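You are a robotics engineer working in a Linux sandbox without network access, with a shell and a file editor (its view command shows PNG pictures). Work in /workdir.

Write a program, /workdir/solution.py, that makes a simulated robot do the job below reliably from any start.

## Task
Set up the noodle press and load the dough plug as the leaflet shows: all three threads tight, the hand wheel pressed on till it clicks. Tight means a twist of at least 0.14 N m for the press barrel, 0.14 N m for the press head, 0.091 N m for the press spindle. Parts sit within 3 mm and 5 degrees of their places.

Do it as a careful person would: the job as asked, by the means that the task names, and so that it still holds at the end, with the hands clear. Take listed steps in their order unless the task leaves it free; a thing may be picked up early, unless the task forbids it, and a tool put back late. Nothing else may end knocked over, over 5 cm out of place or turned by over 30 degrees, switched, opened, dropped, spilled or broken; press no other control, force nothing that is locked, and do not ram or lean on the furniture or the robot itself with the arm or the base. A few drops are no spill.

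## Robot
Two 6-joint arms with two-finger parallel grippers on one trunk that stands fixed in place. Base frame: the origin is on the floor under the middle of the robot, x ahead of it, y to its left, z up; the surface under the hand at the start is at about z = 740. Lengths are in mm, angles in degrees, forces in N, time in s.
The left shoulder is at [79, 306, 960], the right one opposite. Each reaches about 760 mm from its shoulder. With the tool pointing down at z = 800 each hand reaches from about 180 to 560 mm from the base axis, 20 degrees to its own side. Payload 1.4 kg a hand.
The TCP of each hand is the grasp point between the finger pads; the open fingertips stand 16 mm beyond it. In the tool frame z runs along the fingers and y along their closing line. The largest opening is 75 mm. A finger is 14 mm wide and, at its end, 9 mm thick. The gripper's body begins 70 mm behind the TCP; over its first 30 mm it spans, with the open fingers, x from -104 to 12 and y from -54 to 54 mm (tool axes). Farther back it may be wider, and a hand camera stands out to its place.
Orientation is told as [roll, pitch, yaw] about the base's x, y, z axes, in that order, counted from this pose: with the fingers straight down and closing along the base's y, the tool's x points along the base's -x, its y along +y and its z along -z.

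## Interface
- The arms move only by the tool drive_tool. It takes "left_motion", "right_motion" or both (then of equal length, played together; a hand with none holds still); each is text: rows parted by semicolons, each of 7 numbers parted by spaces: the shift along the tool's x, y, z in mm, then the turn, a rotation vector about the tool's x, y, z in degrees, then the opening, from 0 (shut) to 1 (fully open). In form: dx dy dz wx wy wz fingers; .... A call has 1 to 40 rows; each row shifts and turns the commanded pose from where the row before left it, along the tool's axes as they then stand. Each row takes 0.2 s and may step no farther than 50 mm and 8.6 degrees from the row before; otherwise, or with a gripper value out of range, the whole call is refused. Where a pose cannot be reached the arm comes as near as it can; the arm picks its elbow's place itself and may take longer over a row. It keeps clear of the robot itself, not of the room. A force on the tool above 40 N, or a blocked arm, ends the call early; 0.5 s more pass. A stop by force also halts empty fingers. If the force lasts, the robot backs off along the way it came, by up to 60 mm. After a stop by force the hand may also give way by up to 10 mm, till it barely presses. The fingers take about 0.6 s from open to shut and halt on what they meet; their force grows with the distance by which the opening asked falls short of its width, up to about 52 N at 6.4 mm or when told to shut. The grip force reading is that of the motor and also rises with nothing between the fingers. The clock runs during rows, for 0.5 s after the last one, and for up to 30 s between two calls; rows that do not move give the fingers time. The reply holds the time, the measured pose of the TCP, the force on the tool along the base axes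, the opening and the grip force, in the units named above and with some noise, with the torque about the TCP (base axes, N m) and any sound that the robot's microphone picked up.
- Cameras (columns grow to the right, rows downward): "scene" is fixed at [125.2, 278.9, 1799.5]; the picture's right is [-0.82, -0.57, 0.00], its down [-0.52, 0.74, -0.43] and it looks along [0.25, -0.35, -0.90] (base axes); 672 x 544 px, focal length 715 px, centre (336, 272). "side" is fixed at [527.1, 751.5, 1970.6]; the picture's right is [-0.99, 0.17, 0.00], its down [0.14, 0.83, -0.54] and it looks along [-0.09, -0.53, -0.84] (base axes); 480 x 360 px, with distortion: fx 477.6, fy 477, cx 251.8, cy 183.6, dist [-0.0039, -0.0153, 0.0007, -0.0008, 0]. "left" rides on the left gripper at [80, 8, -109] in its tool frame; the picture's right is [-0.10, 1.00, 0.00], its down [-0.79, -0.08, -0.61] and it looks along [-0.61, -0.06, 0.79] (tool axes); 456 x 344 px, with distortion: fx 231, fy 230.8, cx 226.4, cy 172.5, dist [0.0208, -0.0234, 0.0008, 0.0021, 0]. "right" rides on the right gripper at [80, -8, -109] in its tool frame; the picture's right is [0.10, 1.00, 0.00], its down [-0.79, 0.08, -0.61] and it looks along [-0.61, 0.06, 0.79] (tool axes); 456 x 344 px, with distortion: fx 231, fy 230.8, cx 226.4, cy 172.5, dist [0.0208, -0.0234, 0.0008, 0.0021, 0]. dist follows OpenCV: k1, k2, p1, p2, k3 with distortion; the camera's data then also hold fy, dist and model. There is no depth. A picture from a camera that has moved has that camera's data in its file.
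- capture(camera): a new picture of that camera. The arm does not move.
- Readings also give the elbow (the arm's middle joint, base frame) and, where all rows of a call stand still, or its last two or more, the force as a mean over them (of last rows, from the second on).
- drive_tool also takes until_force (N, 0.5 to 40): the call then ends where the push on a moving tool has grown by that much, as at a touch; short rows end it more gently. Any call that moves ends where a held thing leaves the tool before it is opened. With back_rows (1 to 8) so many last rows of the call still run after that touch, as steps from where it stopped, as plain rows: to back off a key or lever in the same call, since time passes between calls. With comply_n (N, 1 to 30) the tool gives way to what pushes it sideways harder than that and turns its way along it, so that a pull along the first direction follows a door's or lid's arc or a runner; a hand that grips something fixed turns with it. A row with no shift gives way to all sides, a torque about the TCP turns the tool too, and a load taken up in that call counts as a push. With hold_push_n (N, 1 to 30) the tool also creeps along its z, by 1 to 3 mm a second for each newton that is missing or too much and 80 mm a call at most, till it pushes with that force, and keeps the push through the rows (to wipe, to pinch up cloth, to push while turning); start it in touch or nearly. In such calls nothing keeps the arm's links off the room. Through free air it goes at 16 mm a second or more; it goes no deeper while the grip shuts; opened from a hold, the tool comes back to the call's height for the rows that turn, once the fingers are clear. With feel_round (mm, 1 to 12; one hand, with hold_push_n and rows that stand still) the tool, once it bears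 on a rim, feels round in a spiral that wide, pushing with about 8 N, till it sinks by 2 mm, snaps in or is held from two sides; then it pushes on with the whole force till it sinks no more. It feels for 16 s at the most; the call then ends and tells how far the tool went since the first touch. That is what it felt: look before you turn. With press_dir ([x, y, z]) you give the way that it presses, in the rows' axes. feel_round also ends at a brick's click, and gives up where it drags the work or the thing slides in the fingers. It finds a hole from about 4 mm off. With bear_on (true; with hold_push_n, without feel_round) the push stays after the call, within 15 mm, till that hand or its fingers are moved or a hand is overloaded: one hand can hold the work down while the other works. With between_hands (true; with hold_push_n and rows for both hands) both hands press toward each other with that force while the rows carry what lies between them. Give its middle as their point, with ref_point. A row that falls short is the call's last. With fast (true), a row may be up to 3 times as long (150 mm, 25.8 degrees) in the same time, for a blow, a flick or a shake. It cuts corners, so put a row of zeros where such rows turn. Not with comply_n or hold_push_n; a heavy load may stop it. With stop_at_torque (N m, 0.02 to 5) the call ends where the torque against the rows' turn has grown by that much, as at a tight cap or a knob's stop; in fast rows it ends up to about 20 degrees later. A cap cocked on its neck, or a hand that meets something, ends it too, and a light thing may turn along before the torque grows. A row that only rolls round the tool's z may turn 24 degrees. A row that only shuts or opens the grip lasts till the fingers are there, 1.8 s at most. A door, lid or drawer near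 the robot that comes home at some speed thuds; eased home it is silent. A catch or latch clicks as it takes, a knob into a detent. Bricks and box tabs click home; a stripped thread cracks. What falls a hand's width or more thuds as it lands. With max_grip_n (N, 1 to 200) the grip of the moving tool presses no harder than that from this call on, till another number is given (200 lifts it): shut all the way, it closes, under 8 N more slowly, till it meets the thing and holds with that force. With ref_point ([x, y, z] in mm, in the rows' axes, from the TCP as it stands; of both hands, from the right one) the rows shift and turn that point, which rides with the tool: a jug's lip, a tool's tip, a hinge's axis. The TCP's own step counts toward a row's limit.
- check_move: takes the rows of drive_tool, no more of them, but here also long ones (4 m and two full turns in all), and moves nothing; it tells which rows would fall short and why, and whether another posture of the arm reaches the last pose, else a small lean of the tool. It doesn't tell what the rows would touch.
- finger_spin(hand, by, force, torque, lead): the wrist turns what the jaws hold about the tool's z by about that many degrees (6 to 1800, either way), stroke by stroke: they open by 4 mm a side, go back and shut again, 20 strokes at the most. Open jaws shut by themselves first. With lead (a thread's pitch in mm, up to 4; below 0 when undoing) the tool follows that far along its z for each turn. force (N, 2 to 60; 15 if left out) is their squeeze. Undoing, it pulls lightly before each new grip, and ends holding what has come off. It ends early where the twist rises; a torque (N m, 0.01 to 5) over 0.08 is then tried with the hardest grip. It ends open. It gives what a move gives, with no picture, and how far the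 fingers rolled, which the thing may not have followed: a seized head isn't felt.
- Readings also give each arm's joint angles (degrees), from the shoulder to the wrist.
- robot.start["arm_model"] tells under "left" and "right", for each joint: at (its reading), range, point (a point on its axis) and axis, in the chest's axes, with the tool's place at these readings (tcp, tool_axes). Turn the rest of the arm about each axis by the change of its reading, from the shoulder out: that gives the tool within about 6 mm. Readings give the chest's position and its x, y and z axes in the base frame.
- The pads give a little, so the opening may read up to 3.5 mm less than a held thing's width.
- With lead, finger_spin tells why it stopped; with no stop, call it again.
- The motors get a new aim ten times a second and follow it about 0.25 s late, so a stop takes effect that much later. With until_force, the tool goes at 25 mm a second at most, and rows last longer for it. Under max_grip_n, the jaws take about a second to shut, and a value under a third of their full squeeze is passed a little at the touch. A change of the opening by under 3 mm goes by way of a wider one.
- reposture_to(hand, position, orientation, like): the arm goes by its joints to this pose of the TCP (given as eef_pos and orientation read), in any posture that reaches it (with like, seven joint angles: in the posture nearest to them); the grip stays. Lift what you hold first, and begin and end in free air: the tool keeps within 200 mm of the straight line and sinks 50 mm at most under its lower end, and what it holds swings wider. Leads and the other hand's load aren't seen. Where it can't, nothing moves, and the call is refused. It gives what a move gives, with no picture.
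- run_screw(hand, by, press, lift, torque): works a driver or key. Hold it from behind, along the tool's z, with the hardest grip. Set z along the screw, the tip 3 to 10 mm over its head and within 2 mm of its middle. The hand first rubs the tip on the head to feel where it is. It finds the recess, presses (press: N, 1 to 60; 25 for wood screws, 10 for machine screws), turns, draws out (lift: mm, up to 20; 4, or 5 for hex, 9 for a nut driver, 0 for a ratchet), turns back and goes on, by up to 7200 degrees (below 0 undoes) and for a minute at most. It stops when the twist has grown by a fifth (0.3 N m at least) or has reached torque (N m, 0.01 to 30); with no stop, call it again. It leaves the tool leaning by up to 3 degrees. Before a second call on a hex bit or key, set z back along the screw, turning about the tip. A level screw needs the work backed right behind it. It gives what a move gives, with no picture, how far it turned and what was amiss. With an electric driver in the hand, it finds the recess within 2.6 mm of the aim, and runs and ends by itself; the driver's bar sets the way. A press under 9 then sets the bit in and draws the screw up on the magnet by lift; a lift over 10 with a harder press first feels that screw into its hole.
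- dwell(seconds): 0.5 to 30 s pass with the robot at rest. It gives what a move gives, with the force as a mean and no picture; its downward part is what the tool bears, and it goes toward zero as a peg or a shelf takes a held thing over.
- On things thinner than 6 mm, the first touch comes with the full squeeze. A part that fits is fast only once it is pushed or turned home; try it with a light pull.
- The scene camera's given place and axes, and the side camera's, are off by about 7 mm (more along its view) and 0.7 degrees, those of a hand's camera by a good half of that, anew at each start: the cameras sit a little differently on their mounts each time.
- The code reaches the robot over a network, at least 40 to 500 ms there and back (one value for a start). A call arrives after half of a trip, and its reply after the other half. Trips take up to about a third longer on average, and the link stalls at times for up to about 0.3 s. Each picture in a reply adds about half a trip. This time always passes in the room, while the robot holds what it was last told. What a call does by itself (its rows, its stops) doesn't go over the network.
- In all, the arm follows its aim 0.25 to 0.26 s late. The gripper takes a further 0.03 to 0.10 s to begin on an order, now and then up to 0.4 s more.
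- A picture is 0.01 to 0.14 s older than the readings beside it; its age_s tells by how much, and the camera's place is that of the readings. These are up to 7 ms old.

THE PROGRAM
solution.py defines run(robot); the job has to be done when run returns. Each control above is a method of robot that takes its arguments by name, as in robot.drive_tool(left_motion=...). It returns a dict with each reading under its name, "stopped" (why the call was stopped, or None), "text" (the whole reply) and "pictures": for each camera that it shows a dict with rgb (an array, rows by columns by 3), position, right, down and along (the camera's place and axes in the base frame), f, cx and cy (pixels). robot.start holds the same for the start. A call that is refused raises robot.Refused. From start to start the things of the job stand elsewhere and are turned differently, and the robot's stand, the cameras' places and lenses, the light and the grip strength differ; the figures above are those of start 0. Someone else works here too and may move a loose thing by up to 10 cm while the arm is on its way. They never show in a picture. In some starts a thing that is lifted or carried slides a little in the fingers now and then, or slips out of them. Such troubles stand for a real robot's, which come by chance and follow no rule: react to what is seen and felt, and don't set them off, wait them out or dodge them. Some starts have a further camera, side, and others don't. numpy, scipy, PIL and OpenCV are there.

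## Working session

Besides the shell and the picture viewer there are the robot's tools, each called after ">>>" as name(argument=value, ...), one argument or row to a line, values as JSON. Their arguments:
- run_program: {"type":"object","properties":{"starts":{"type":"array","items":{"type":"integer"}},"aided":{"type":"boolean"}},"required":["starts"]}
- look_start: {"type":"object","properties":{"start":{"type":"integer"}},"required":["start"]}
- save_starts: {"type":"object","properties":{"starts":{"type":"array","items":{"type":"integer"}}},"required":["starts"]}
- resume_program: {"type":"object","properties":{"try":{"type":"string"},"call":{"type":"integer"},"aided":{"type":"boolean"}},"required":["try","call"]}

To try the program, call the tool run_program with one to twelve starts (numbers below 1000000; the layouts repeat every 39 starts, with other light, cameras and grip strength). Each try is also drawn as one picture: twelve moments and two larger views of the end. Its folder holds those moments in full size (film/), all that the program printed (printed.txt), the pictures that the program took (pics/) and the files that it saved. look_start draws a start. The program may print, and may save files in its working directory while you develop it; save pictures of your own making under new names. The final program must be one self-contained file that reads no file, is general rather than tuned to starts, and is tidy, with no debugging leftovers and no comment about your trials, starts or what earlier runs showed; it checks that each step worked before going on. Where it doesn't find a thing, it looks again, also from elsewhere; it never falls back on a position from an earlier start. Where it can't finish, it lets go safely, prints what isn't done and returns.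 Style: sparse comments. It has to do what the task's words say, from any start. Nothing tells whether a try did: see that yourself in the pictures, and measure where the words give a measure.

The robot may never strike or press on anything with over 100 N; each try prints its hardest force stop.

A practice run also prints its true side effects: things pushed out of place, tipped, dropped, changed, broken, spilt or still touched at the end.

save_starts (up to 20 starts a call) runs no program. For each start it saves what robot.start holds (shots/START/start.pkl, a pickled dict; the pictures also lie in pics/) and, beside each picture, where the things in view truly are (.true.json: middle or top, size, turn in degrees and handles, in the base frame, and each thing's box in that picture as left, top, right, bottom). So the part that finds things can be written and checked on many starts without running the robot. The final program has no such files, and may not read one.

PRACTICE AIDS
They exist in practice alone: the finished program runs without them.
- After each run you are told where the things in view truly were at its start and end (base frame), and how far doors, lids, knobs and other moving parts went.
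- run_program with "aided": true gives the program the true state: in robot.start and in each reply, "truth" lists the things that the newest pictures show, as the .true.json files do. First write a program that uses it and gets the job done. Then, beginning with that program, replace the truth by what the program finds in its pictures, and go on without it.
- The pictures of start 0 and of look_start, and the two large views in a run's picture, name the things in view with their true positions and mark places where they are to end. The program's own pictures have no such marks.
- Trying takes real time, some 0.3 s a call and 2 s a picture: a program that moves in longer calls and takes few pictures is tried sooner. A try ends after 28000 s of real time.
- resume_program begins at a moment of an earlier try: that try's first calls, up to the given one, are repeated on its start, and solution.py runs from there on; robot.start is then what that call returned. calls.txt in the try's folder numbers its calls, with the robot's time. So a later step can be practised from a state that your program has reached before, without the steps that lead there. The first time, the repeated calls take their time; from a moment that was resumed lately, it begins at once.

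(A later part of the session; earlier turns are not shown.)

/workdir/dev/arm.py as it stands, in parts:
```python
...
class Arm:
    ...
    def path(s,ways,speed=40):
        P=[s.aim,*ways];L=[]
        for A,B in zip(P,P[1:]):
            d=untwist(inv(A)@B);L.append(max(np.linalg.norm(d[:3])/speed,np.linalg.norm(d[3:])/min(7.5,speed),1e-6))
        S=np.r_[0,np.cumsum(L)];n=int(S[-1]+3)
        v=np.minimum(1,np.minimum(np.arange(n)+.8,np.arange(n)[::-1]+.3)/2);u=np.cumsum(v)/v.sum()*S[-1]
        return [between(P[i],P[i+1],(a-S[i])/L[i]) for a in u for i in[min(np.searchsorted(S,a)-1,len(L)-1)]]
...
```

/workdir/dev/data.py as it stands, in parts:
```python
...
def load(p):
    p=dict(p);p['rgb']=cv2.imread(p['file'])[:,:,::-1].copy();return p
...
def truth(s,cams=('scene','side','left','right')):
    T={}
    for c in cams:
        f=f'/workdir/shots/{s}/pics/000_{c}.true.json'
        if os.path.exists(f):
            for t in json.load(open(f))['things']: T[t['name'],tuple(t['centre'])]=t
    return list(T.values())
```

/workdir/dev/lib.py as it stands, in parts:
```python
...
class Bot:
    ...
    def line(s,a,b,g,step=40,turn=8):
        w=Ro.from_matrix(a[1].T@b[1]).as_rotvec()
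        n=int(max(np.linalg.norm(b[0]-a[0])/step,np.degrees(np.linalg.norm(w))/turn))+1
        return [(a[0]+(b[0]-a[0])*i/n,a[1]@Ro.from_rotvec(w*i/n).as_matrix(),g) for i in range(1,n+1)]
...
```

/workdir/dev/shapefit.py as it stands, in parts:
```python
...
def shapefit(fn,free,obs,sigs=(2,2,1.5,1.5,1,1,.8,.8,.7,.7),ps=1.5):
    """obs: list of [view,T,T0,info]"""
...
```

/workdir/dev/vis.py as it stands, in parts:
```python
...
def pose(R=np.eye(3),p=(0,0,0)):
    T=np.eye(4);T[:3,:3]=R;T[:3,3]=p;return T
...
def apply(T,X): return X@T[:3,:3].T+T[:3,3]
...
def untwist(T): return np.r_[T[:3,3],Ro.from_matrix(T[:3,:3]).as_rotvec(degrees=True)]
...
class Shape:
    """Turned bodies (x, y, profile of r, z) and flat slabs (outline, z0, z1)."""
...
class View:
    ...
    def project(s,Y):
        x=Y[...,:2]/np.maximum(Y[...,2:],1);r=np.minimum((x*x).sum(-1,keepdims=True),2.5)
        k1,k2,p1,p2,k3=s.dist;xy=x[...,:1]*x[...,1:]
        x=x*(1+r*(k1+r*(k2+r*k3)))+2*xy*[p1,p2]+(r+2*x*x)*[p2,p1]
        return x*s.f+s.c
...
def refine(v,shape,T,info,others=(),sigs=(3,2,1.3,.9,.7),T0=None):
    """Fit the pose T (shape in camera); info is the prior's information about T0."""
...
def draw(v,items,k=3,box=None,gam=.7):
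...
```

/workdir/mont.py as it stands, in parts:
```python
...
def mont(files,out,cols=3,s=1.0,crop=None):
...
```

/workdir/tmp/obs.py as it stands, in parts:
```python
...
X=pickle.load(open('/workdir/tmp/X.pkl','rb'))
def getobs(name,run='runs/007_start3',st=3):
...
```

```bash
cd /workdir; cat dev/arm.py dev/ex.py; cat solution.py; cat tmp/show.py tmp/obs.py
```

```text
import pickle,os
from calib import *
from shapes import *
np.set_printoptions(suppress=True,precision=2,linewidth=200)
R0=np.diag([-1.,1,-1])
BASE={'left':np.array([60,300.]),'right':np.array([60,-300.])}
def frame(yaw,tilt=0,roll=0): return rz(yaw)@ry(-tilt)@rx(roll)@R0
def azim(h,p): d=np.asarray(p[:2])-BASE[h]; return np.degrees(np.arctan2(d[1],d[0]))
def up(W,z): return pose(p=[0,0,z])@W
def at(W,z): return up(W,z-W[2,3])
def between(A,B,f):
    return pose(A[:3,:3]@Ro.from_rotvec(f*Ro.from_matrix(A[:3,:3].T@B[:3,:3]).as_rotvec()).as_matrix(),A[:3,3]+f*(B[:3,3]-A[:3,3]))
class Cell:
    def __init__(s,robot):
        s.robot=robot;s.r=robot.start;s.log=[];s.n=0;s.truth={};s.note(robot.start);s.call('capture',camera='scene')
        st=int(os.getcwd().split('start')[-1].split('_')[0]);s.st=st
        X=pickle.load(open('/workdir/tmp/X.pkl','rb'))
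        s.L,s.R=[Arm(s,h,*X[(st,h)]) for h in('left','right')]
    def note(s,r):
        T={}
        for t in r.get('truth') or []: T.setdefault(t['name'],[]).append(t)
        s.truth.update(T)
    def call(s,name,tag=None,**k):
        r=getattr(s.robot,name)(**k);s.n+=1
        if 't' in r: s.r=r
        s.note(r)
        pics={c:{a:b for a,b in p.items() if a!='rgb'} for c,p in r.get('pictures',{}).items()}
        s.log.append(dict(n=s.n,name=name,tag=tag,k=k,r={**r,'pictures':pics},last={a:b for a,b in s.r.items() if a not in('pictures','truth')}))
        return r
    def save(s): pickle.dump(s.log,open('log.pkl','wb'))
    def where(s,name,i=0):
        t=s.truth[name][i];W=pose(rz(t['yaw']),[*t['centre'][:2],t['foot_top_z'][0]])
        return W@pose(rz(90),[0,-16.5,0]) if name=='press cradle' else W
    def tell(s,*names):
        s.call('capture',camera='scene')
        for n in names:
            for t in s.truth.get(n,[]): print('   truth',n,t['centre'],t['foot_top_z'],t['yaw'],t.get('tilt'))
class Arm:
    def __init__(s,cell,h,x,mount):
        s.cell,s.h,s.x,s.mount=cell,h,x,mount
        s.cmd=s.reading();s.g=min(1,s.get('grip_width')/75)
        r=cell.r
        s.given=inv(s.cmd)@View(r['pictures'][h]).T if h in r.get('pictures',{}) else None
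        s.aim=s.now()
    def get(s,k): return s.cell.r[s.h+'_'+k]
    def reading(s): return pose(rot(s.get('orientation')),s.get('eef_pos'))
    def q(s,T=None):
        T=s.reading() if T is None else T
        return ik(s.h,T[:3,3],T[:3,:3])
    def now(s): return true_tool(s.h,s.q(),s.x)
    def joints(s,W):
        T=W
        for _ in range(4):
            q=s.q(T)
            if q is None: return None
            T=T@inv(true_tool(s.h,q,s.x))@W
        q=s.q(T)
        return q if q is not None and (q>LO+1).all() and (q<HI-1).all() and q[2]>20 else None
    def send(s,Q,g=None,tag=None,**k):
        G=np.broadcast_to(s.g if g is None else g,len(Q))
        for i in range(0,len(Q),40):
            rows=[]
            for q,g in zip(Q[i:i+40],G[i:]):
                p,R=fk(s.h,q);d=np.round(untwist(inv(s.cmd)@pose(R,p)),3);s.cmd=s.cmd@twist(d);s.g=g
                rows.append(' '.join('%.3f'%v for v in [*d,g]))
            r=s.cell.call('drive_tool',tag,**{s.h+'_motion':';'.join(rows)},**k)
            if r['stopped']:
                s.cmd=s.reading();s.aim=s.now();break
        return r
    def path(s,ways,speed=40):
        P=[s.aim,*ways];L=[]
        for A,B in zip(P,P[1:]):
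            d=untwist(inv(A)@B);L.append(max(np.linalg.norm(d[:3])/speed,np.linalg.norm(d[3:])/min(7.5,speed),1e-6))
        S=np.r_[0,np.cumsum(L)];n=int(S[-1]+3)
        v=np.minimum(1,np.minimum(np.arange(n)+.8,np.arange(n)[::-1]+.3)/2);u=np.cumsum(v)/v.sum()*S[-1]
        return [between(P[i],P[i+1],(a-S[i])/L[i]) for a in u for i in[min(np.searchsorted(S,a)-1,len(L)-1)]]
    def go(s,*ways,g=None,speed=40,rest=0,**k):
        Q=[s.joints(W) for W in s.path(ways,speed)]
        if any(q is None for q in Q): raise Exception('unreachable %s %s'%(ways[-1][:3,3],[q is None for q in Q]))
        s.aim=ways[-1]
        return s.send(Q+Q[-1:]*rest,g,**k)
    def grip(s,g,n=1,**k): return s.send([s.q(s.cmd)]*n,g,**k)
    def show(s,msg=''):
        r=s.cell.r;extra=[l for l in r['text'].split('\n') if not l.startswith(('left_','right_','chest','t:')) and 'joints allow' not in l]
        W=s.now();print(s.cell.n,msg,W[:3,3].round(1),'e',(W[:3,3]-s.aim[:3,3]).round(1),'F',s.get('contact_force'),'T',s.get('torque'),'w',s.get('grip_width'),s.get('grasp_force'),r['stopped'] or '',extra or '')
    def cap(s,tag=None): return s.cell.call('capture',tag,camera=s.h)['pictures'][s.h]
    def anchor(s): s.cmd=s.reading();s.aim=s.now()
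    def servo(s,W,tol=.5,n=6,dims=3,**k):
        for i in range(n):
            e=untwist(W@inv(s.now()));d=(W-s.now())[:3,3]
            if np.linalg.norm(d[:dims])<tol and np.linalg.norm(e[3:])<.5: break
            s.anchor();s.send([s.joints(W)],**k);s.aim=W
        return i
    def wiggle(s,W,dz,r,n=16,**k):
        P=[pose(p=[r*f*np.cos(t),r*f*np.sin(t),dz*min(1,(i+1)/6)])@W for i in range(n) for t,f in[(i*np.pi/3,min(1,(i+1)/4,(n-1-i)/3))]]
        s.aim=P[-1];return s.send([s.joints(P) for P in P],**k)
from arm import *
def travel(a,W,z=900,**k):
    a.anchor();a.go(at(a.aim,max(z,a.aim[2,3])),at(W,max(z,W[2,3])),W,**k)
def pick(a,name,G,g,force,tag,hov=45,z=900,lift=45,yaw=0,i=0):
    O=None
    while O is None or not np.allclose(O,facing(a,a.cell.where(name,i),0,yaw),atol=1.5):
        z=z if O is None else 0
        O=facing(a,a.cell.where(name,i),0,yaw);W=O@G
        travel(a,up(W,hov),z,g=g);a.servo(up(W,hov),1);a.cap(tag+' hover')
    a.true=inv(O)@a.cell.where(name,i)
    a.go(up(W,3),speed=15);a.servo(W);N=a.now()
    a.grip(0,max_grip_n=force);a.grip(0,3);a.show('gripped '+tag)
    a.go(up(W,lift),speed=12);a.cap(tag+' held')
    return inv(N)@O
def place(a,P,depth,tag,z=900,over=6):
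    travel(a,up(P,depth+10),z);a.servo(up(P,depth+10));a.cap(tag+' over')
    a.go(up(P,depth+3),speed=4);a.servo(up(P,depth+2),.4)
    a.go(up(P,-over+2),speed=4);a.show('down');a.wiggle(P,-over,2);a.show('wig')
def leave(a,g,tag,z=50):
    a.anchor();a.grip(g);a.go(up(a.aim,z),speed=15);a.cap(tag+' done')
def facing(a,W,dz=0,yaw=0): return pose(rz(azim(a.h,W[:3,3])+yaw),W[:3,3]+[0,0,dz])
def tr(c,*ns): return ' '.join('%s %d %d'%(t['centre'],t['yaw'],t['tilt']) for n in ns for t in c.truth[n])
def turn(a,C,d,dz,step=8,**k):
    n=int(abs(d)/step-1e-6)+1;W=a.aim;C=pose(p=C[:3,3])
    P=[C@pose(rz(d*i/n),[0,0,dz*i/n])@inv(C)@W for i in range(1,n+1)];a.aim=P[-1]
    return a.send([a.joints(W) for W in P],**k)
def tq(a):
    T=a.reading();F=np.array(a.get('contact_force'));M=np.array(a.get('torque'))
    return 'Tz %.2f t6 %.2f lag %.2f F %s e %s'%(M[2],(M+np.cross(T[:3,0]*.044,F))[2],(a.q(a.cmd)-a.q())[5],F,(a.now()-a.aim)[:3,3].round(1))
def sound(a): return [l for l in a.cell.r['text'].split('\n') if not l.startswith(('left_','right_','chest','t:')) and 'joints allow' not in l] or ''
def screw(a,C,pitch,op,target,name,span=(100,-100)):
    c=a.cell
    def rep(m): print(m,tq(a),tr(c,name,'press cradle'),sound(a))
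    def yaw(): return untwist(a.aim@inv(pose(frame(azim(a.h,C[:3,3])))))[5]
    for i in range(9):
        r=turn(a,C,span[1]-yaw(),pitch*(span[1]-yaw())/360,stop_at_torque=.15);rep('turn')
        if r['stopped']:
            for k in range(8):
                turn(a,C,-1.5,0);rep(' more')
                if a.get('torque')[2]>target: break
            turn(a,C,4,0);rep('back')
            if k<7: return
        a.grip(op);turn(a,C,span[0]-yaw(),0);a.grip(0)
import sys;sys.path.insert(0,'/workdir/dev')
from ex import *
def run(robot):
    c=Cell(robot)
    try: main(c)
    finally: c.save()
def main(c):
    a,b=c.R,c.L
    b.go(pose(frame(-80,52),[340,130,1020]))
    for yaw,tilt,g in((0,0,1),(90,0,1),(-70,0,1),(90,0,0),(0,35,1)):
        a.go(pose(frame(yaw,tilt),[330,-150,930]),g=g,rest=3);b.cap('see')
    for p,yaw,tilt in(([250,-300,800],0,0),([220,-300,800],0,0),([200,-300,800],0,0),([200,-300,800],0,-15),([200,-300,800],80,0),([170,-300,800],80,0),([250,-300,800],0,15),([280,-300,800],0,30),([200,-300,950],0,0),([150,-130,800],60,0),([150,-500,800],-60,0),([250,0,800],60,0),([200,50,800],60,0)):
        W=pose(frame(yaw,tilt),p);d=untwist(inv(a.cmd)@W)
        r=c.call('check_move',right_motion=' '.join('%.2f'%v for v in [*d,1]));print(p,yaw,tilt,a.q(W),r['text'][:260].replace('\n',' '))
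    print(r.keys())
import sys;sys.path.insert(0,'/workdir/dev');sys.path.insert(0,'/workdir')
from data import *
from mont import mont
run=glob.glob('runs/'+sys.argv[1]+'*')[0];cols=int(sys.argv[2]);sc=float(sys.argv[3]);pats=sys.argv[4:]
P=[p for p in pics(run) if p['tag'] and any(k in p['tag'] for k in pats)]
ims=[]
for p in P[:12]:
    im=cv2.imread(p['file'])[::-1,::-1].copy();im=(255*(im/255)**.8).astype(np.uint8);cv2.putText(im,'%d %s'%(p['n'],p['tag']),(5,335),0,.6,(0,255,255),1);ims.append(im)
mont(ims,'tmp/m.png',cols,sc)
import sys;sys.path.insert(0,'/workdir/dev');sys.path.insert(0,'/workdir')
from shapefit import *
from calib import *
from mont import mont
X=pickle.load(open('/workdir/tmp/X.pkl','rb'))
def getobs(name,run='runs/007_start3',st=3):
    out=[]
    for v in views(run,[name]):
        h=v.hand;x,M=X[(st,h)];q=ik(h,v.read[:3,3],v.read[:3,:3]);C=true_cam(h,q,x,M)
        ts=[t for t in v.p['truth'] if t['name']==name]
        for t in ts[:1]:
            W=pose(rz(t['yaw']),[*t['centre'][:2],t['foot_top_z'][0]])
            if name=='press cradle': W=W@pose(rz(90),[0,-16.5,0])
            T=inv(C)@W;out.append([v,T,T.copy(),np.diag([.3,.3,1,2,2,.05])])
    return out
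```

View /workdir/start0/pics/000_scene.png

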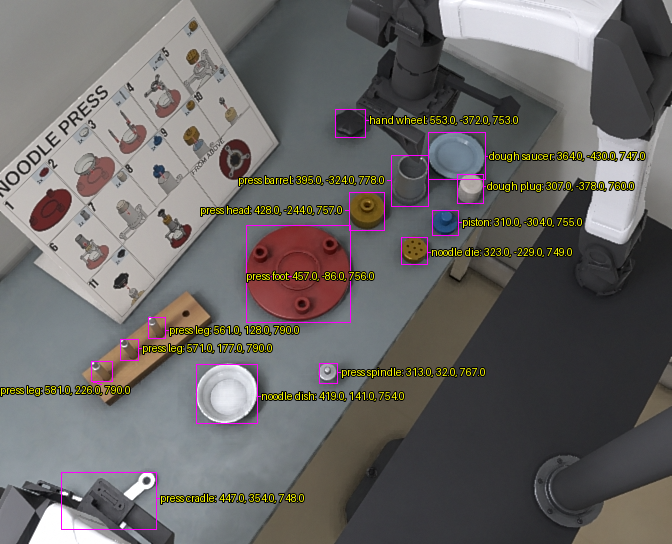

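View /workdir/tmp/m.png

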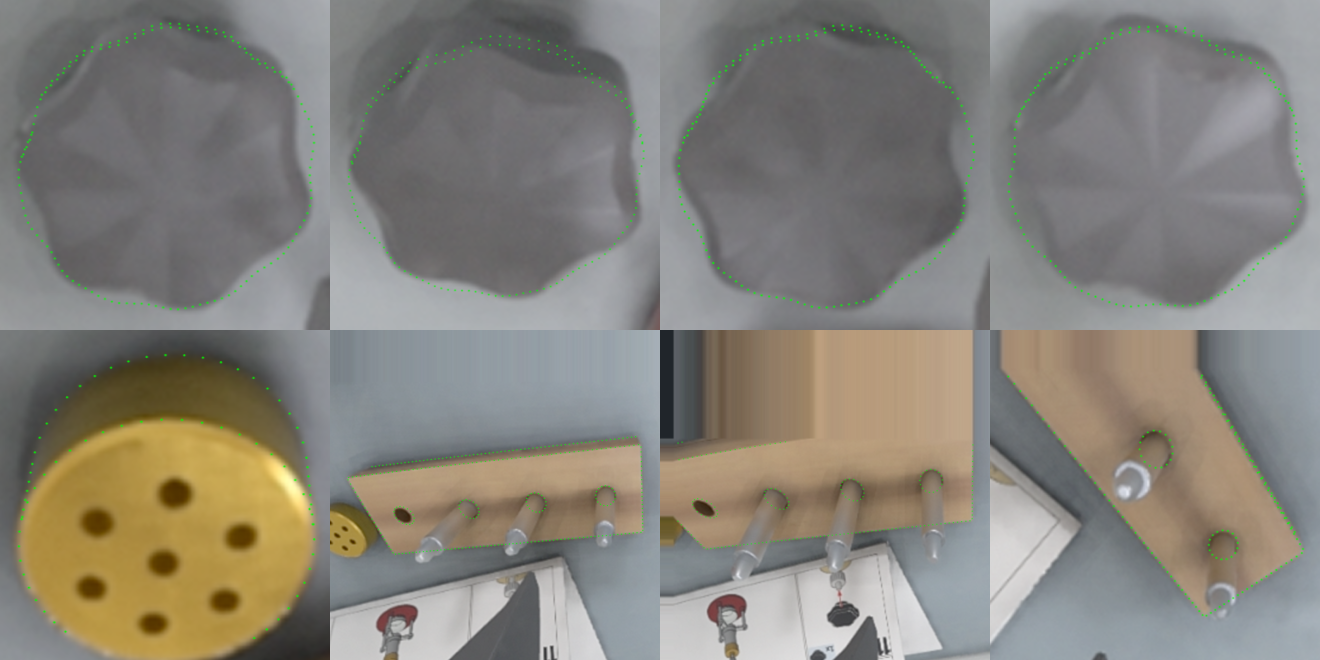

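```bash
cd /workdir; cat dev/shapefit.py mont.py; cat tmp/reach.py; ls runs/006_start1 shots/3 shots/3/pics; cat runs/006_start1/calls.txt | head -20; ls runs/006_start1/*.py
```

```text
from data import *
from shapes import *
import inspect
np.set_printoptions(suppress=True,precision=2,linewidth=200)
def shapefit(fn,free,obs,sigs=(2,2,1.5,1.5,1,1,.8,.8,.7,.7),ps=1.5):
    """obs: list of [view,T,T0,info]"""
    par={k:inspect.signature(fn).parameters[k].default for k in free};p0=np.array(list(par.values()),float);x=p0.copy()
    counts=fn().counts
    for sig in sigs:
        sh=fn(**dict(zip(free,x)),counts=counts);alt=[fn(**dict(zip(free,x+.02*e)),counts=counts) for e in np.eye(len(x))]
        Hs=np.eye(len(x))/ps**2;gs=-Hs@(x-p0);loc=[];Q=[]
        for o in obs:
            v,T,T0,info=o[:4]
            X,uv,n,ok=v.outline(sh,T,o[4] if len(o)>4 else (),full=True)
            if len(X)<10: loc.append(None);continue
            eye=inv(T)[:3,3];G=v.slopes(T,X,n);J=jac(G,X)
            S=np.stack([((a.edges(eye)[0][ok]-X)*G).sum(1)/.02 for a in alt],1)
            off,st=v.peaks(uv,n,int(2.5*sig+1.5));y,w=assign(off,st,np.zeros(len(X)),sig);Q.append((w.mean(),np.sqrt((w*y*y).sum()/w.sum())));w=w/max(sig,1)**2
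            A=np.linalg.inv((J.T*w)@J+info);B=(J.T*w)@S;g=(J.T*w)@y-info@untwist(inv(T0)@T)
            Hs+=(S.T*w)@S-B.T@A@B;gs+=(S.T*w)@y-B.T@A@g;loc.append((A,B,g))
        d=np.linalg.solve(Hs,gs);x+=d
        for o,l in zip(obs,loc):
            if l: o[1]=o[1]@twist(l[0]@(l[2]-l[1]@d))
    print(fn.__name__,np.mean(Q,0),','.join(f'{k}={a:.2f}' for k,a in zip(free,x)))
    return fn(**dict(zip(free,x)))
def section(obs,cs,rr,zz,k=14,step=.2,prof=None):
    r=np.arange(*rr,step);z=np.arange(*zz,step);R,Z=np.meshgrid(r,z[::-1]);acc=np.zeros(R.shape);cnt=acc+1e-6
    for o in obs:
        v,T=o[:2]
        g=cv2.GaussianBlur(v.im,(0,0),.3);gx,gy=cv2.Sobel(g,-1,1,0,ksize=1)/2,cv2.Sobel(g,-1,0,1,ksize=1)/2
        for c in cs:
            for a in np.random.uniform(0,6.28)+np.arange(12)*np.pi/6:
                X=np.stack([c[0]+R*np.cos(a),c[1]+R*np.sin(a),Z],-1);Y=apply(T,X);uv=v.project(Y).astype(np.float32)
                m=Y[len(z)//2,len(r)//2];n=unit(v.project(m+T[:3,:3]@[-np.sin(a),np.cos(a),0])-v.project(m))[::-1]*[1,-1]
                ok=v.inside(uv)&(cv2.remap(v.mask,uv,None,cv2.INTER_NEAREST)==0)
                e=np.linalg.norm(cv2.remap(gx,uv,None,cv2.INTER_CUBIC)*n[0]+cv2.remap(gy,uv,None,cv2.INTER_CUBIC)*n[1],axis=2)
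                w=(150/m[2])**3
                acc+=ok*e/(e+15)*w;cnt+=ok*w
    a=acc/cnt;a=a-.8*cv2.GaussianBlur(a,(0,0),1.2/step);a=(a-a.min())/(a.max()-a.min())
    im=cv2.applyColorMap((cv2.resize(a,None,fx=k*step,fy=k*step,interpolation=cv2.INTER_CUBIC).clip(0,1)*255).astype(np.uint8),cv2.COLORMAP_INFERNO)
    P=lambda x,y:(int((x-r[0]+step/2)*k),int((z[-1]-y+step/2)*k))
    for x in range(int(np.ceil(rr[0]/2))*2,int(rr[1]),2): cv2.line(im,P(x,zz[0]),P(x,zz[0]+.7),(255,255,255));x%4 or cv2.putText(im,str(x),P(x-.6,zz[0]+1),0,.4,(255,255,255))
    for y in range(int(np.ceil(zz[0]/2))*2,int(zz[1]),2): cv2.line(im,P(rr[0],y),P(rr[0]+.7,y),(255,255,255));y%4 or cv2.putText(im,str(y),P(rr[0]+.8,y-.3),0,.4,(255,255,255))
    if prof is not None:
        for p in prof: cv2.circle(im,P(*p[:2]),3,(0,255,0),1)
    return im
import sys,cv2,numpy as np,os
def mont(files,out,cols=3,s=1.0,crop=None):
    ims=[]
    for f in files:
        im=cv2.imread(f) if isinstance(f,str) else f
        if crop: im=im[crop[1]:crop[3],crop[0]:crop[2]]
        im=cv2.resize(im,None,fx=s,fy=s,interpolation=cv2.INTER_CUBIC)
        if isinstance(f,str): cv2.putText(im,os.path.basename(f)[:-4],(5,15),0,.5,(0,255,255),1)
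        ims.append(im)
    H=max(i.shape[0] for i in ims);W=max(i.shape[1] for i in ims)
    ims=[np.pad(i,((0,H-i.shape[0]),(0,W-i.shape[1]),(0,0))) for i in ims]
    while len(ims)%cols: ims.append(ims[0]*0)
    cv2.imwrite(out,np.vstack([np.hstack(ims[i:i+cols]) for i in range(0,len(ims),cols)]))
if __name__=='__main__':
    mont(sys.argv[3:],'tmp/m.png',int(sys.argv[1]),float(sys.argv[2]))
import sys,json;sys.path.insert(0,'dev')
from arm import *
from data import truth
def ok(h,p,yaw,t):
    q=ik(h,np.array(p,float),frame(azim(h,p)+yaw,t));return q is not None and (q>LO+3).all() and (q<HI-3).all() and q[2]>24
TS=range(-10,61,5)
def tilts(h,p,zs,yaws=(0,)): return {t for t in TS if all(ok(h,[*p[:2],z],y,t) for z in zs for y in yaws)}
Z={'noodle dish':(768,782,820),'press leg':(814,822,860),'press cradle':(765,854,885),'noodle die':(763,860,890),'press barrel':(802,899,940),'dough plug':(778,932,970),'piston':(775,930,965),'press head':(762,928,965),'press spindle':(782,969,1000),'hand wheel':(767,998,1025)}
for s in range(39):
    T=dict(enumerate(truth(s)))
    F=[t for t in T.values() if t['name']=='press foot'][0];f=np.array(F['centre'])
    out=[]
    for n,(z0,z1,z2) in Z.items():
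        ts=[t for t in T.values() if t['name']==n]
        if not ts: out.append('   ?  ');continue
        p=max((t['centre'] for t in ts),key=lambda c:np.hypot(c[0]-60,c[1]-300));o=''
        for h in SIDE:
            g=f if n!='press leg' else max((f+rz(F['yaw'])@[*v,0] for v in three(66,90)),key=lambda c:np.linalg.norm(c[:2]-BASE[h]))
            S=tilts(h,p,(z0,z0+45))&tilts(h,g,(z1,z2),(-40,0,40) if n in('press barrel','press head','press spindle') else (0,))
            o+='%3d'%min(S,key=abs) if S else '  -'
        out.append(o)
    print('%2d'%s,'%d %d'%tuple(np.linalg.norm(f[:2]-BASE[h]) for h in SIDE),'|'.join(out))
print(list(Z))
runs/006_start1:
calls.txt
film
film.png
log.pkl
pics
printed.txt
solution.py

shots/3:
pics
start.pkl

shots/3/pics:
000_left.json
000_left.png
000_left.true.json
000_right.json
000_right.png
000_right.true.json
000_scene.json
000_scene.png
000_scene.true.json
000_side.json
000_side.png
000_side.true.json
1 2.3 s drive_tool
2 3.8 s drive_tool
3 6.3 s drive_tool
4 8.8 s drive_tool
5 11.3 s drive_tool
6 13.8 s drive_tool
7 16.3 s drive_tool
8 18.8 s drive_tool
9 21.3 s drive_tool
10 23.8 s drive_tool
11 26.2 s drive_tool
12 28.7 s drive_tool
13 30.4 s drive_tool
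14 30.8 s capture
15 32.5 s drive_tool
16 32.9 s capture
17 34.5 s drive_tool
18 34.9 s capture
19 36.6 s drive_tool
20 37.0 s capture
runs/006_start1/solution.py
```

```bash
cd /workdir; cat runs/006_start1/solution.py | head -50; cat > tmp/t.py <<'E'
import sys;sys.path.insert(0,'dev')
from data import *
from mont import mont
ch=set();zs=set();lf=[]
for s in range(39):
    d=pickle.load(open(f'shots/{s}/start.pkl','rb'))
    ch.add(tuple(np.round(d['chest position']).astype(int)))
    for t in truth(s):
        if t['name']=='press foot': zs.add(tuple(t['foot_top_z']))
        if t['name']=='leaflet': lf.append([*t['centre'],*t['size'],t['yaw']])
print(ch,zs);print(np.min(lf,0),np.max(lf,0));print(d.keys());print({k:v for k,v in d['pictures']['left'].items() if k!='rgb'})
print([t for t in truth(3) if t['name'] in('leaflet','hand wheel')])
mont([f'shots/{s}/pics/000_scene.png' for s in (1,8,12,19,25,31)],'tmp/m.png',3,.66)
E
python tmp/t.py
```

```text
import sys;sys.path.insert(0,'/workdir/dev')
from lib import *
def run(robot):
    b=Bot(robot)
    try: main(b)
    finally: b.save()
def main(b):
    rng=np.random.default_rng(1)
    b.go('left',([250,420,960],frame(0)))
    for h in ('right','left'):
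        b.go(h,([330,100*SIDE[h],920],frame(-20*SIDE[h])))
        if h=='right':
            q0=ik(h,*b.cmd[h])
            for i in range(10):
                q=q0+rng.normal(0,1,6)
                b.play(h,[(*fk(h,q+a*np.array([1,1,-1,1,1,1])),1) for a in(1.,-.8,.6,-.45,.3,-.2,.1,0)],tag='dither')
        for g in(0,.25,.5,.75,1):
            b.grip(h,g,2);b.cap(h,'fingers')
        for it in range(36 if h=='right' else 24):
            for _ in range(1000):
                f=np.array(b.thing('press foot')[0]['centre'])
                p=np.array([f[0]+rng.normal(0,50),f[1]+rng.normal(0,50),rng.uniform(850,990)])
                R=frame(azim(h,p)+rng.uniform(-100,100),rng.choice([0,0,10,20]))@rx(rng.normal(0,3))
                if all(ok(h,a,c,2) for a,c,_ in b.line(b.cmd[h],(p,R),1)) and p[2]>860 and p[0]<430:break
            b.go(h,(p,R));b.cap(h,'cal')
        b.go(h,([250,420*SIDE[h],960],frame(0)))
    b.cap('scene')
{(np.int64(0), np.int64(0), np.int64(960))} {(740.0, 772.0)}
[588. -50. 873. 420. 193. 265. -92.] [692.  50. 873. 420. 193. 265. -88.]
dict_keys(['stopped', 'text', 't', 'left_eef_pos', 'left_orientation', 'left_contact_force', 'left_torque', 'left_grip_width', 'left_grasp_force', 'left_joint angles', 'left_elbow', 'right_eef_pos', 'right_orientation', 'right_contact_force', 'right_torque', 'right_grip_width', 'right_grasp_force', 'right_joint angles', 'right_elbow', 'chest position', 'chest axes', 'pictures', 'arm_model'])
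{'position': array([ 227.7,  386.5, 1092.3]), 'right': array([0.0947, 0.9954, 0.0078]), 'down': array([ 0.7887, -0.0798,  0.6096]), 'along': array([ 0.6075, -0.0516, -0.7927]), 'f': 231.0, 'cx': 226.4, 'cy': 172.5, 'fy': 230.8, 'dist': array([ 0.0208, -0.0234,  0.0008,  0.0021,  0.    ]), 'model': 'radial', 'age_s': 0.025}
[{'name': 'hand wheel', 'centre': [324.0, -179.0, 753.0], 'size': [54.0, 54.0, 27.0], 'yaw': 81.0, 'tilt': 0, 'foot_top_z': [740.0, 767.0], 'box': [228, 32, 275, 82]}, {'name': 'leaflet', 'centre': [616.0, -20.0, 873.0], 'size': [420.0, 193.0, 265.0], 'yaw': -90.0, 'tilt': 0, 'foot_top_z': [740.0, 1005.0], 'box': [181, 171, 449, 352]}]
```

View /workdir/tmp/m.png

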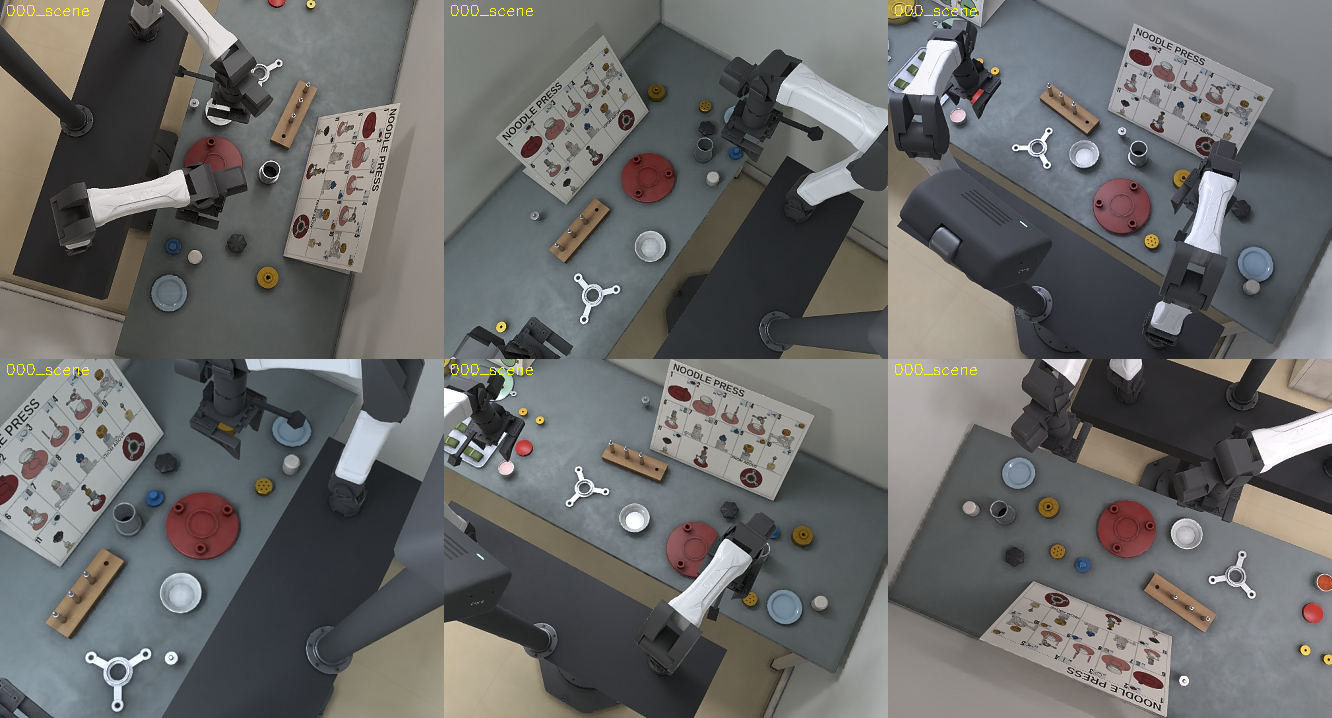

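```bash
cd /workdir; cat > tmp/t2.py <<'E'
import sys;sys.path.insert(0,'tmp')
from obs import *
obs=getobs('hand wheel');print(len(obs))
def wheel(rm=25.7,a=1.3,z0=13,z1=23,rh=10,a0=27,b=0,counts=None):
    t=np.arange(56)*np.pi/28;r=rm+a*np.cos(7*t)+b*np.cos(14*t);t=t+np.radians(a0)
    return Shape([(0,0,[(rh,0,0),(rh,z0,0)])],[(np.c_[r*np.cos(t),r*np.sin(t)],z0,z1,True)],counts=counts)
for z0,z1 in((13,23),(10,25),(16,25),(18,21)):
  print(z0,z1,[round(np.mean([refine(v,wheel(a0=a0,z0=z0,z1=z1),T,I,sigs=(3,2,1,.7))[2] for v,T,_,I in obs]),2) for a0 in range(0,52,6)])
ims=[]
for v,T,_,I in obs[:8]:
    uv=v.project(apply(T,np.array([0,0,18.])));r=36*231/T[2,3]
    im=cv2.getRectSubPix(v.rgb[:,:,::-1].copy(),(int(2*r),int(2*r)),tuple(uv));im=cv2.resize(im,(300,300),interpolation=cv2.INTER_CUBIC)[::-1,::-1]
    ims.append(cv2.normalize(im,None,0,255,cv2.NORM_MINMAX))
mont(ims,'tmp/m1.png',4,1)
E
python tmp/t2.py
```

```text
5
13 23 [np.float64(0.51), np.float64(0.54), np.float64(0.55), np.float64(0.55), np.float64(0.56), np.float64(0.55), np.float64(0.55), np.float64(0.53), np.float64(0.52)]
10 25 [np.float64(0.51), np.float64(0.52), np.float64(0.54), np.float64(0.55), np.float64(0.57), np.float64(0.56), np.float64(0.55), np.float64(0.52), np.float64(0.51)]
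16 25 [np.float64(0.51), np.float64(0.52), np.float64(0.56), np.float64(0.56), np.float64(0.57), np.float64(0.55), np.float64(0.55), np.float64(0.54), np.float64(0.51)]
18 21 [np.float64(0.53), np.float64(0.52), np.float64(0.54), np.float64(0.55), np.float64(0.53), np.float64(0.54), np.float64(0.55), np.float64(0.54), np.float64(0.53)]
```

View /workdir/tmp/m1.png

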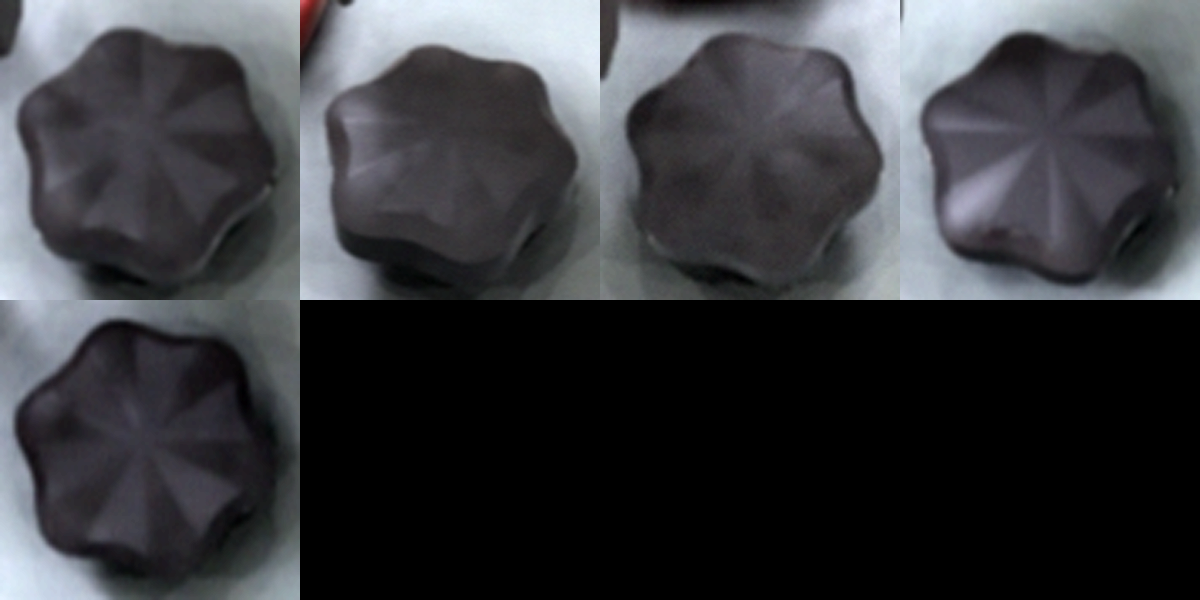

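```bash
cd /workdir; cat > tmp/t2.py <<'E'
import sys;sys.path.insert(0,'tmp')
from obs import *
obs=getobs('hand wheel');print(len(obs))
def wheel(rm=25.3,a=1.75,z0=13,z1=23,rh=10,a0=27,b=0,counts=None):
    t=np.arange(56)*np.pi/28;r=rm+a*np.cos(7*t)+b*np.cos(14*t);t=t+np.radians(a0)
    s=Shape([(0,0,[(rh,0,0),(rh,z0,0)])],[(np.c_[r*np.cos(t),r*np.sin(t)],z0,z1,True)],counts=counts)
    top=s.X[:,2]>z1-.01;s.out[top]=-s.out[~top];return s
for z0,z1 in((13,23),(10,25),(16,25),(18,21),(10,20)):
  print(z0,z1,np.round([np.mean([refine(v,wheel(a0=a0,z0=z0,z1=z1),T,I,sigs=(3,2,1,.7))[2] for v,T,_,I in obs]) for a0 in range(0,52,6)],2))
for o in obs:
    o[3]=np.diag([.3,.3,3,5,5,.005])
    b=max((refine(o[0],wheel(),o[1]@pose(rz(a)),o[3]) for a in range(-24,28,6)),key=lambda r:r[2]);o[1]=b[0];print(untwist(inv(o[2])@b[0]),b[2]);o[2]=o[2]@pose(rz(untwist(inv(o[2])@b[0])[5]))
sh=shapefit(wheel,['rm','a','z0','z1','b'],obs,ps=3)
for o in obs: print(untwist(inv(o[2])@o[1]))
mont([draw(o[0],[(sh,o[1])],k=5,box=260) for o in obs],'tmp/m1.png',5,1)
E
python tmp/t2.py
```

```text
5
13 23 [0.49 0.54 0.54 0.56 0.57 0.56 0.51 0.48 0.5 ]
10 25 [0.51 0.56 0.56 0.57 0.58 0.62 0.58 0.52 0.51]
16 25 [0.5  0.55 0.55 0.57 0.58 0.59 0.56 0.51 0.5 ]
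18 21 [0.49 0.53 0.53 0.52 0.54 0.52 0.52 0.5  0.47]
10 20 [0.5  0.54 0.53 0.52 0.56 0.53 0.55 0.51 0.52]
[  0.11   0.15   0.88  -0.26  -0.12 -13.16] 0.543385971219532
[ -1.07   0.32   0.78  -0.58  -0.15 -13.26] 0.536929100397255
[-0.76  0.6   0.04 -0.14 -0.06  5.21] 0.5822493117908404
[-2.29 -2.26 -0.12  0.17 -0.13 -2.62] 0.6626227997651859
[ 0.34 -1.12  0.49 -0.04 -0.09 -8.49] 0.5778520732615812
wheel [0.58 0.74] rm=25.87,a=1.53,z0=13.31,z1=23.52,b=-0.18
[ 0.58  0.88  0.63 -0.17 -0.06  0.63]
[-0.59  0.02 -0.21 -0.16 -0.05  0.63]
[-0.44  0.29 -0.27 -0.04 -0.16 -3.19]
[-2.01 -1.15  0.03 -0.02 -0.14  0.06]
[ 0.05 -0.77 -0.15  0.02 -0.03  0.24]
```

```bash
cd /workdir; cat > tmp/t2.py <<'E'
import sys;sys.path.insert(0,'tmp')
from obs import *
obs=getobs('hand wheel')
rows=[]
for v,T,_,I in obs:
  row=[]
  for z in(13,23):
    t=np.radians(np.arange(0,360,.6));r=np.arange(33,17,-.125)[:,None]
    X=np.stack([r*np.cos(t),r*np.sin(t),z+0*r*t],-1);uv=v.project(apply(T,X)).astype(np.float32)
    im=cv2.normalize(cv2.remap(v.im,uv,None,cv2.INTER_CUBIC)[...,::-1],None,0,255,cv2.NORM_MINMAX).astype(np.uint8).copy()
    e=inv(T)[:3,3];a=np.degrees(np.arctan2(e[1],e[0]))%360;cv2.line(im,(int(a/.6),0),(int(a/.6),10),(0,0,255),2)
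    for rr in(23,25,27): im[int((33-rr)*8),::6]=(0,255,0)
    row.append(im)
  rows.append(np.hstack(row))
cv2.imwrite('tmp/m1.png',np.vstack(rows))
E
python tmp/t2.py
```

```text
(no output)
```

View /workdir/tmp/m1.png

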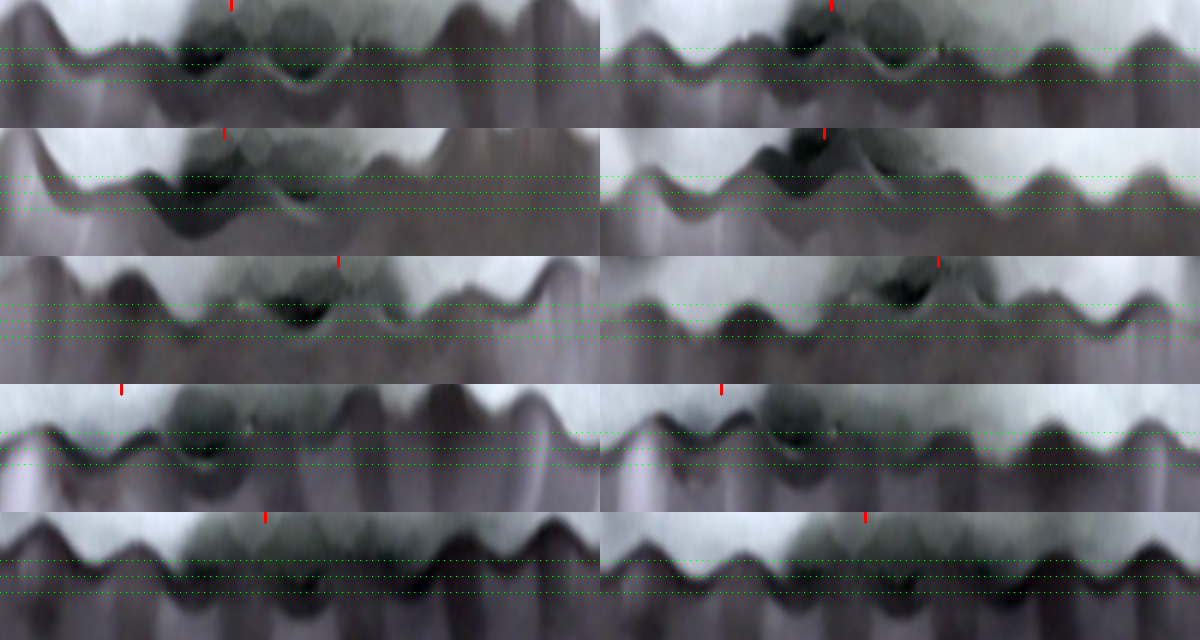

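```bash
cd /workdir; cat > tmp/t2.py <<'E'
import sys;sys.path.insert(0,'tmp')
from obs import *
obs=getobs('hand wheel')
def wheel(rm=25.2,a=1.9,z0=13,z1=23,rh=10,a0=30,b=0,counts=None):
    t=np.arange(48)*np.pi/24;r=rm+a*np.cos(6*t)+b*np.cos(12*t);t=t+np.radians(a0)
    s=Shape([(0,0,[(rh,0,0),(rh,z0,0)])],[(np.c_[r*np.cos(t),r*np.sin(t)],z0,z1,True)],counts=counts)
    top=s.X[:,2]>z1-.01;s.out[top]=-s.out[~top];return s
for o in obs:
    o[3]=np.diag([.3,.3,3,5,5,.05]);o[1]=refine(o[0],wheel(),o[1],o[3])[0]
sh=shapefit(wheel,['rm','a','z0','z1','b'],obs,ps=3)
sh=shapefit(wheel,['rm','a','z0','z1'],obs,ps=3)
for o in obs: print(untwist(inv(o[2])@o[1]))
mont([draw(o[0],[(sh,o[1])],k=5,box=200) for o in obs],'tmp/m1.png',5,1)
E
python tmp/t2.py
```

```text
wheel [0.83 0.26] rm=26.30,a=2.00,z0=14.14,z1=22.56,b=0.03
wheel [0.83 0.26] rm=26.31,a=2.00,z0=14.15,z1=22.55
[ 1.28  0.11 -0.01  0.04 -0.02 -0.04]
[ 0.23  0.01 -0.03 -0.    0.09 -0.18]
[ 0.32 -0.72 -0.01 -0.03 -0.06 -0.35]
[ 0.5  -0.49 -0.28  0.12 -0.09 -0.29]
[ 1.17 -0.04  0.35  0.01 -0.04  0.12]
```

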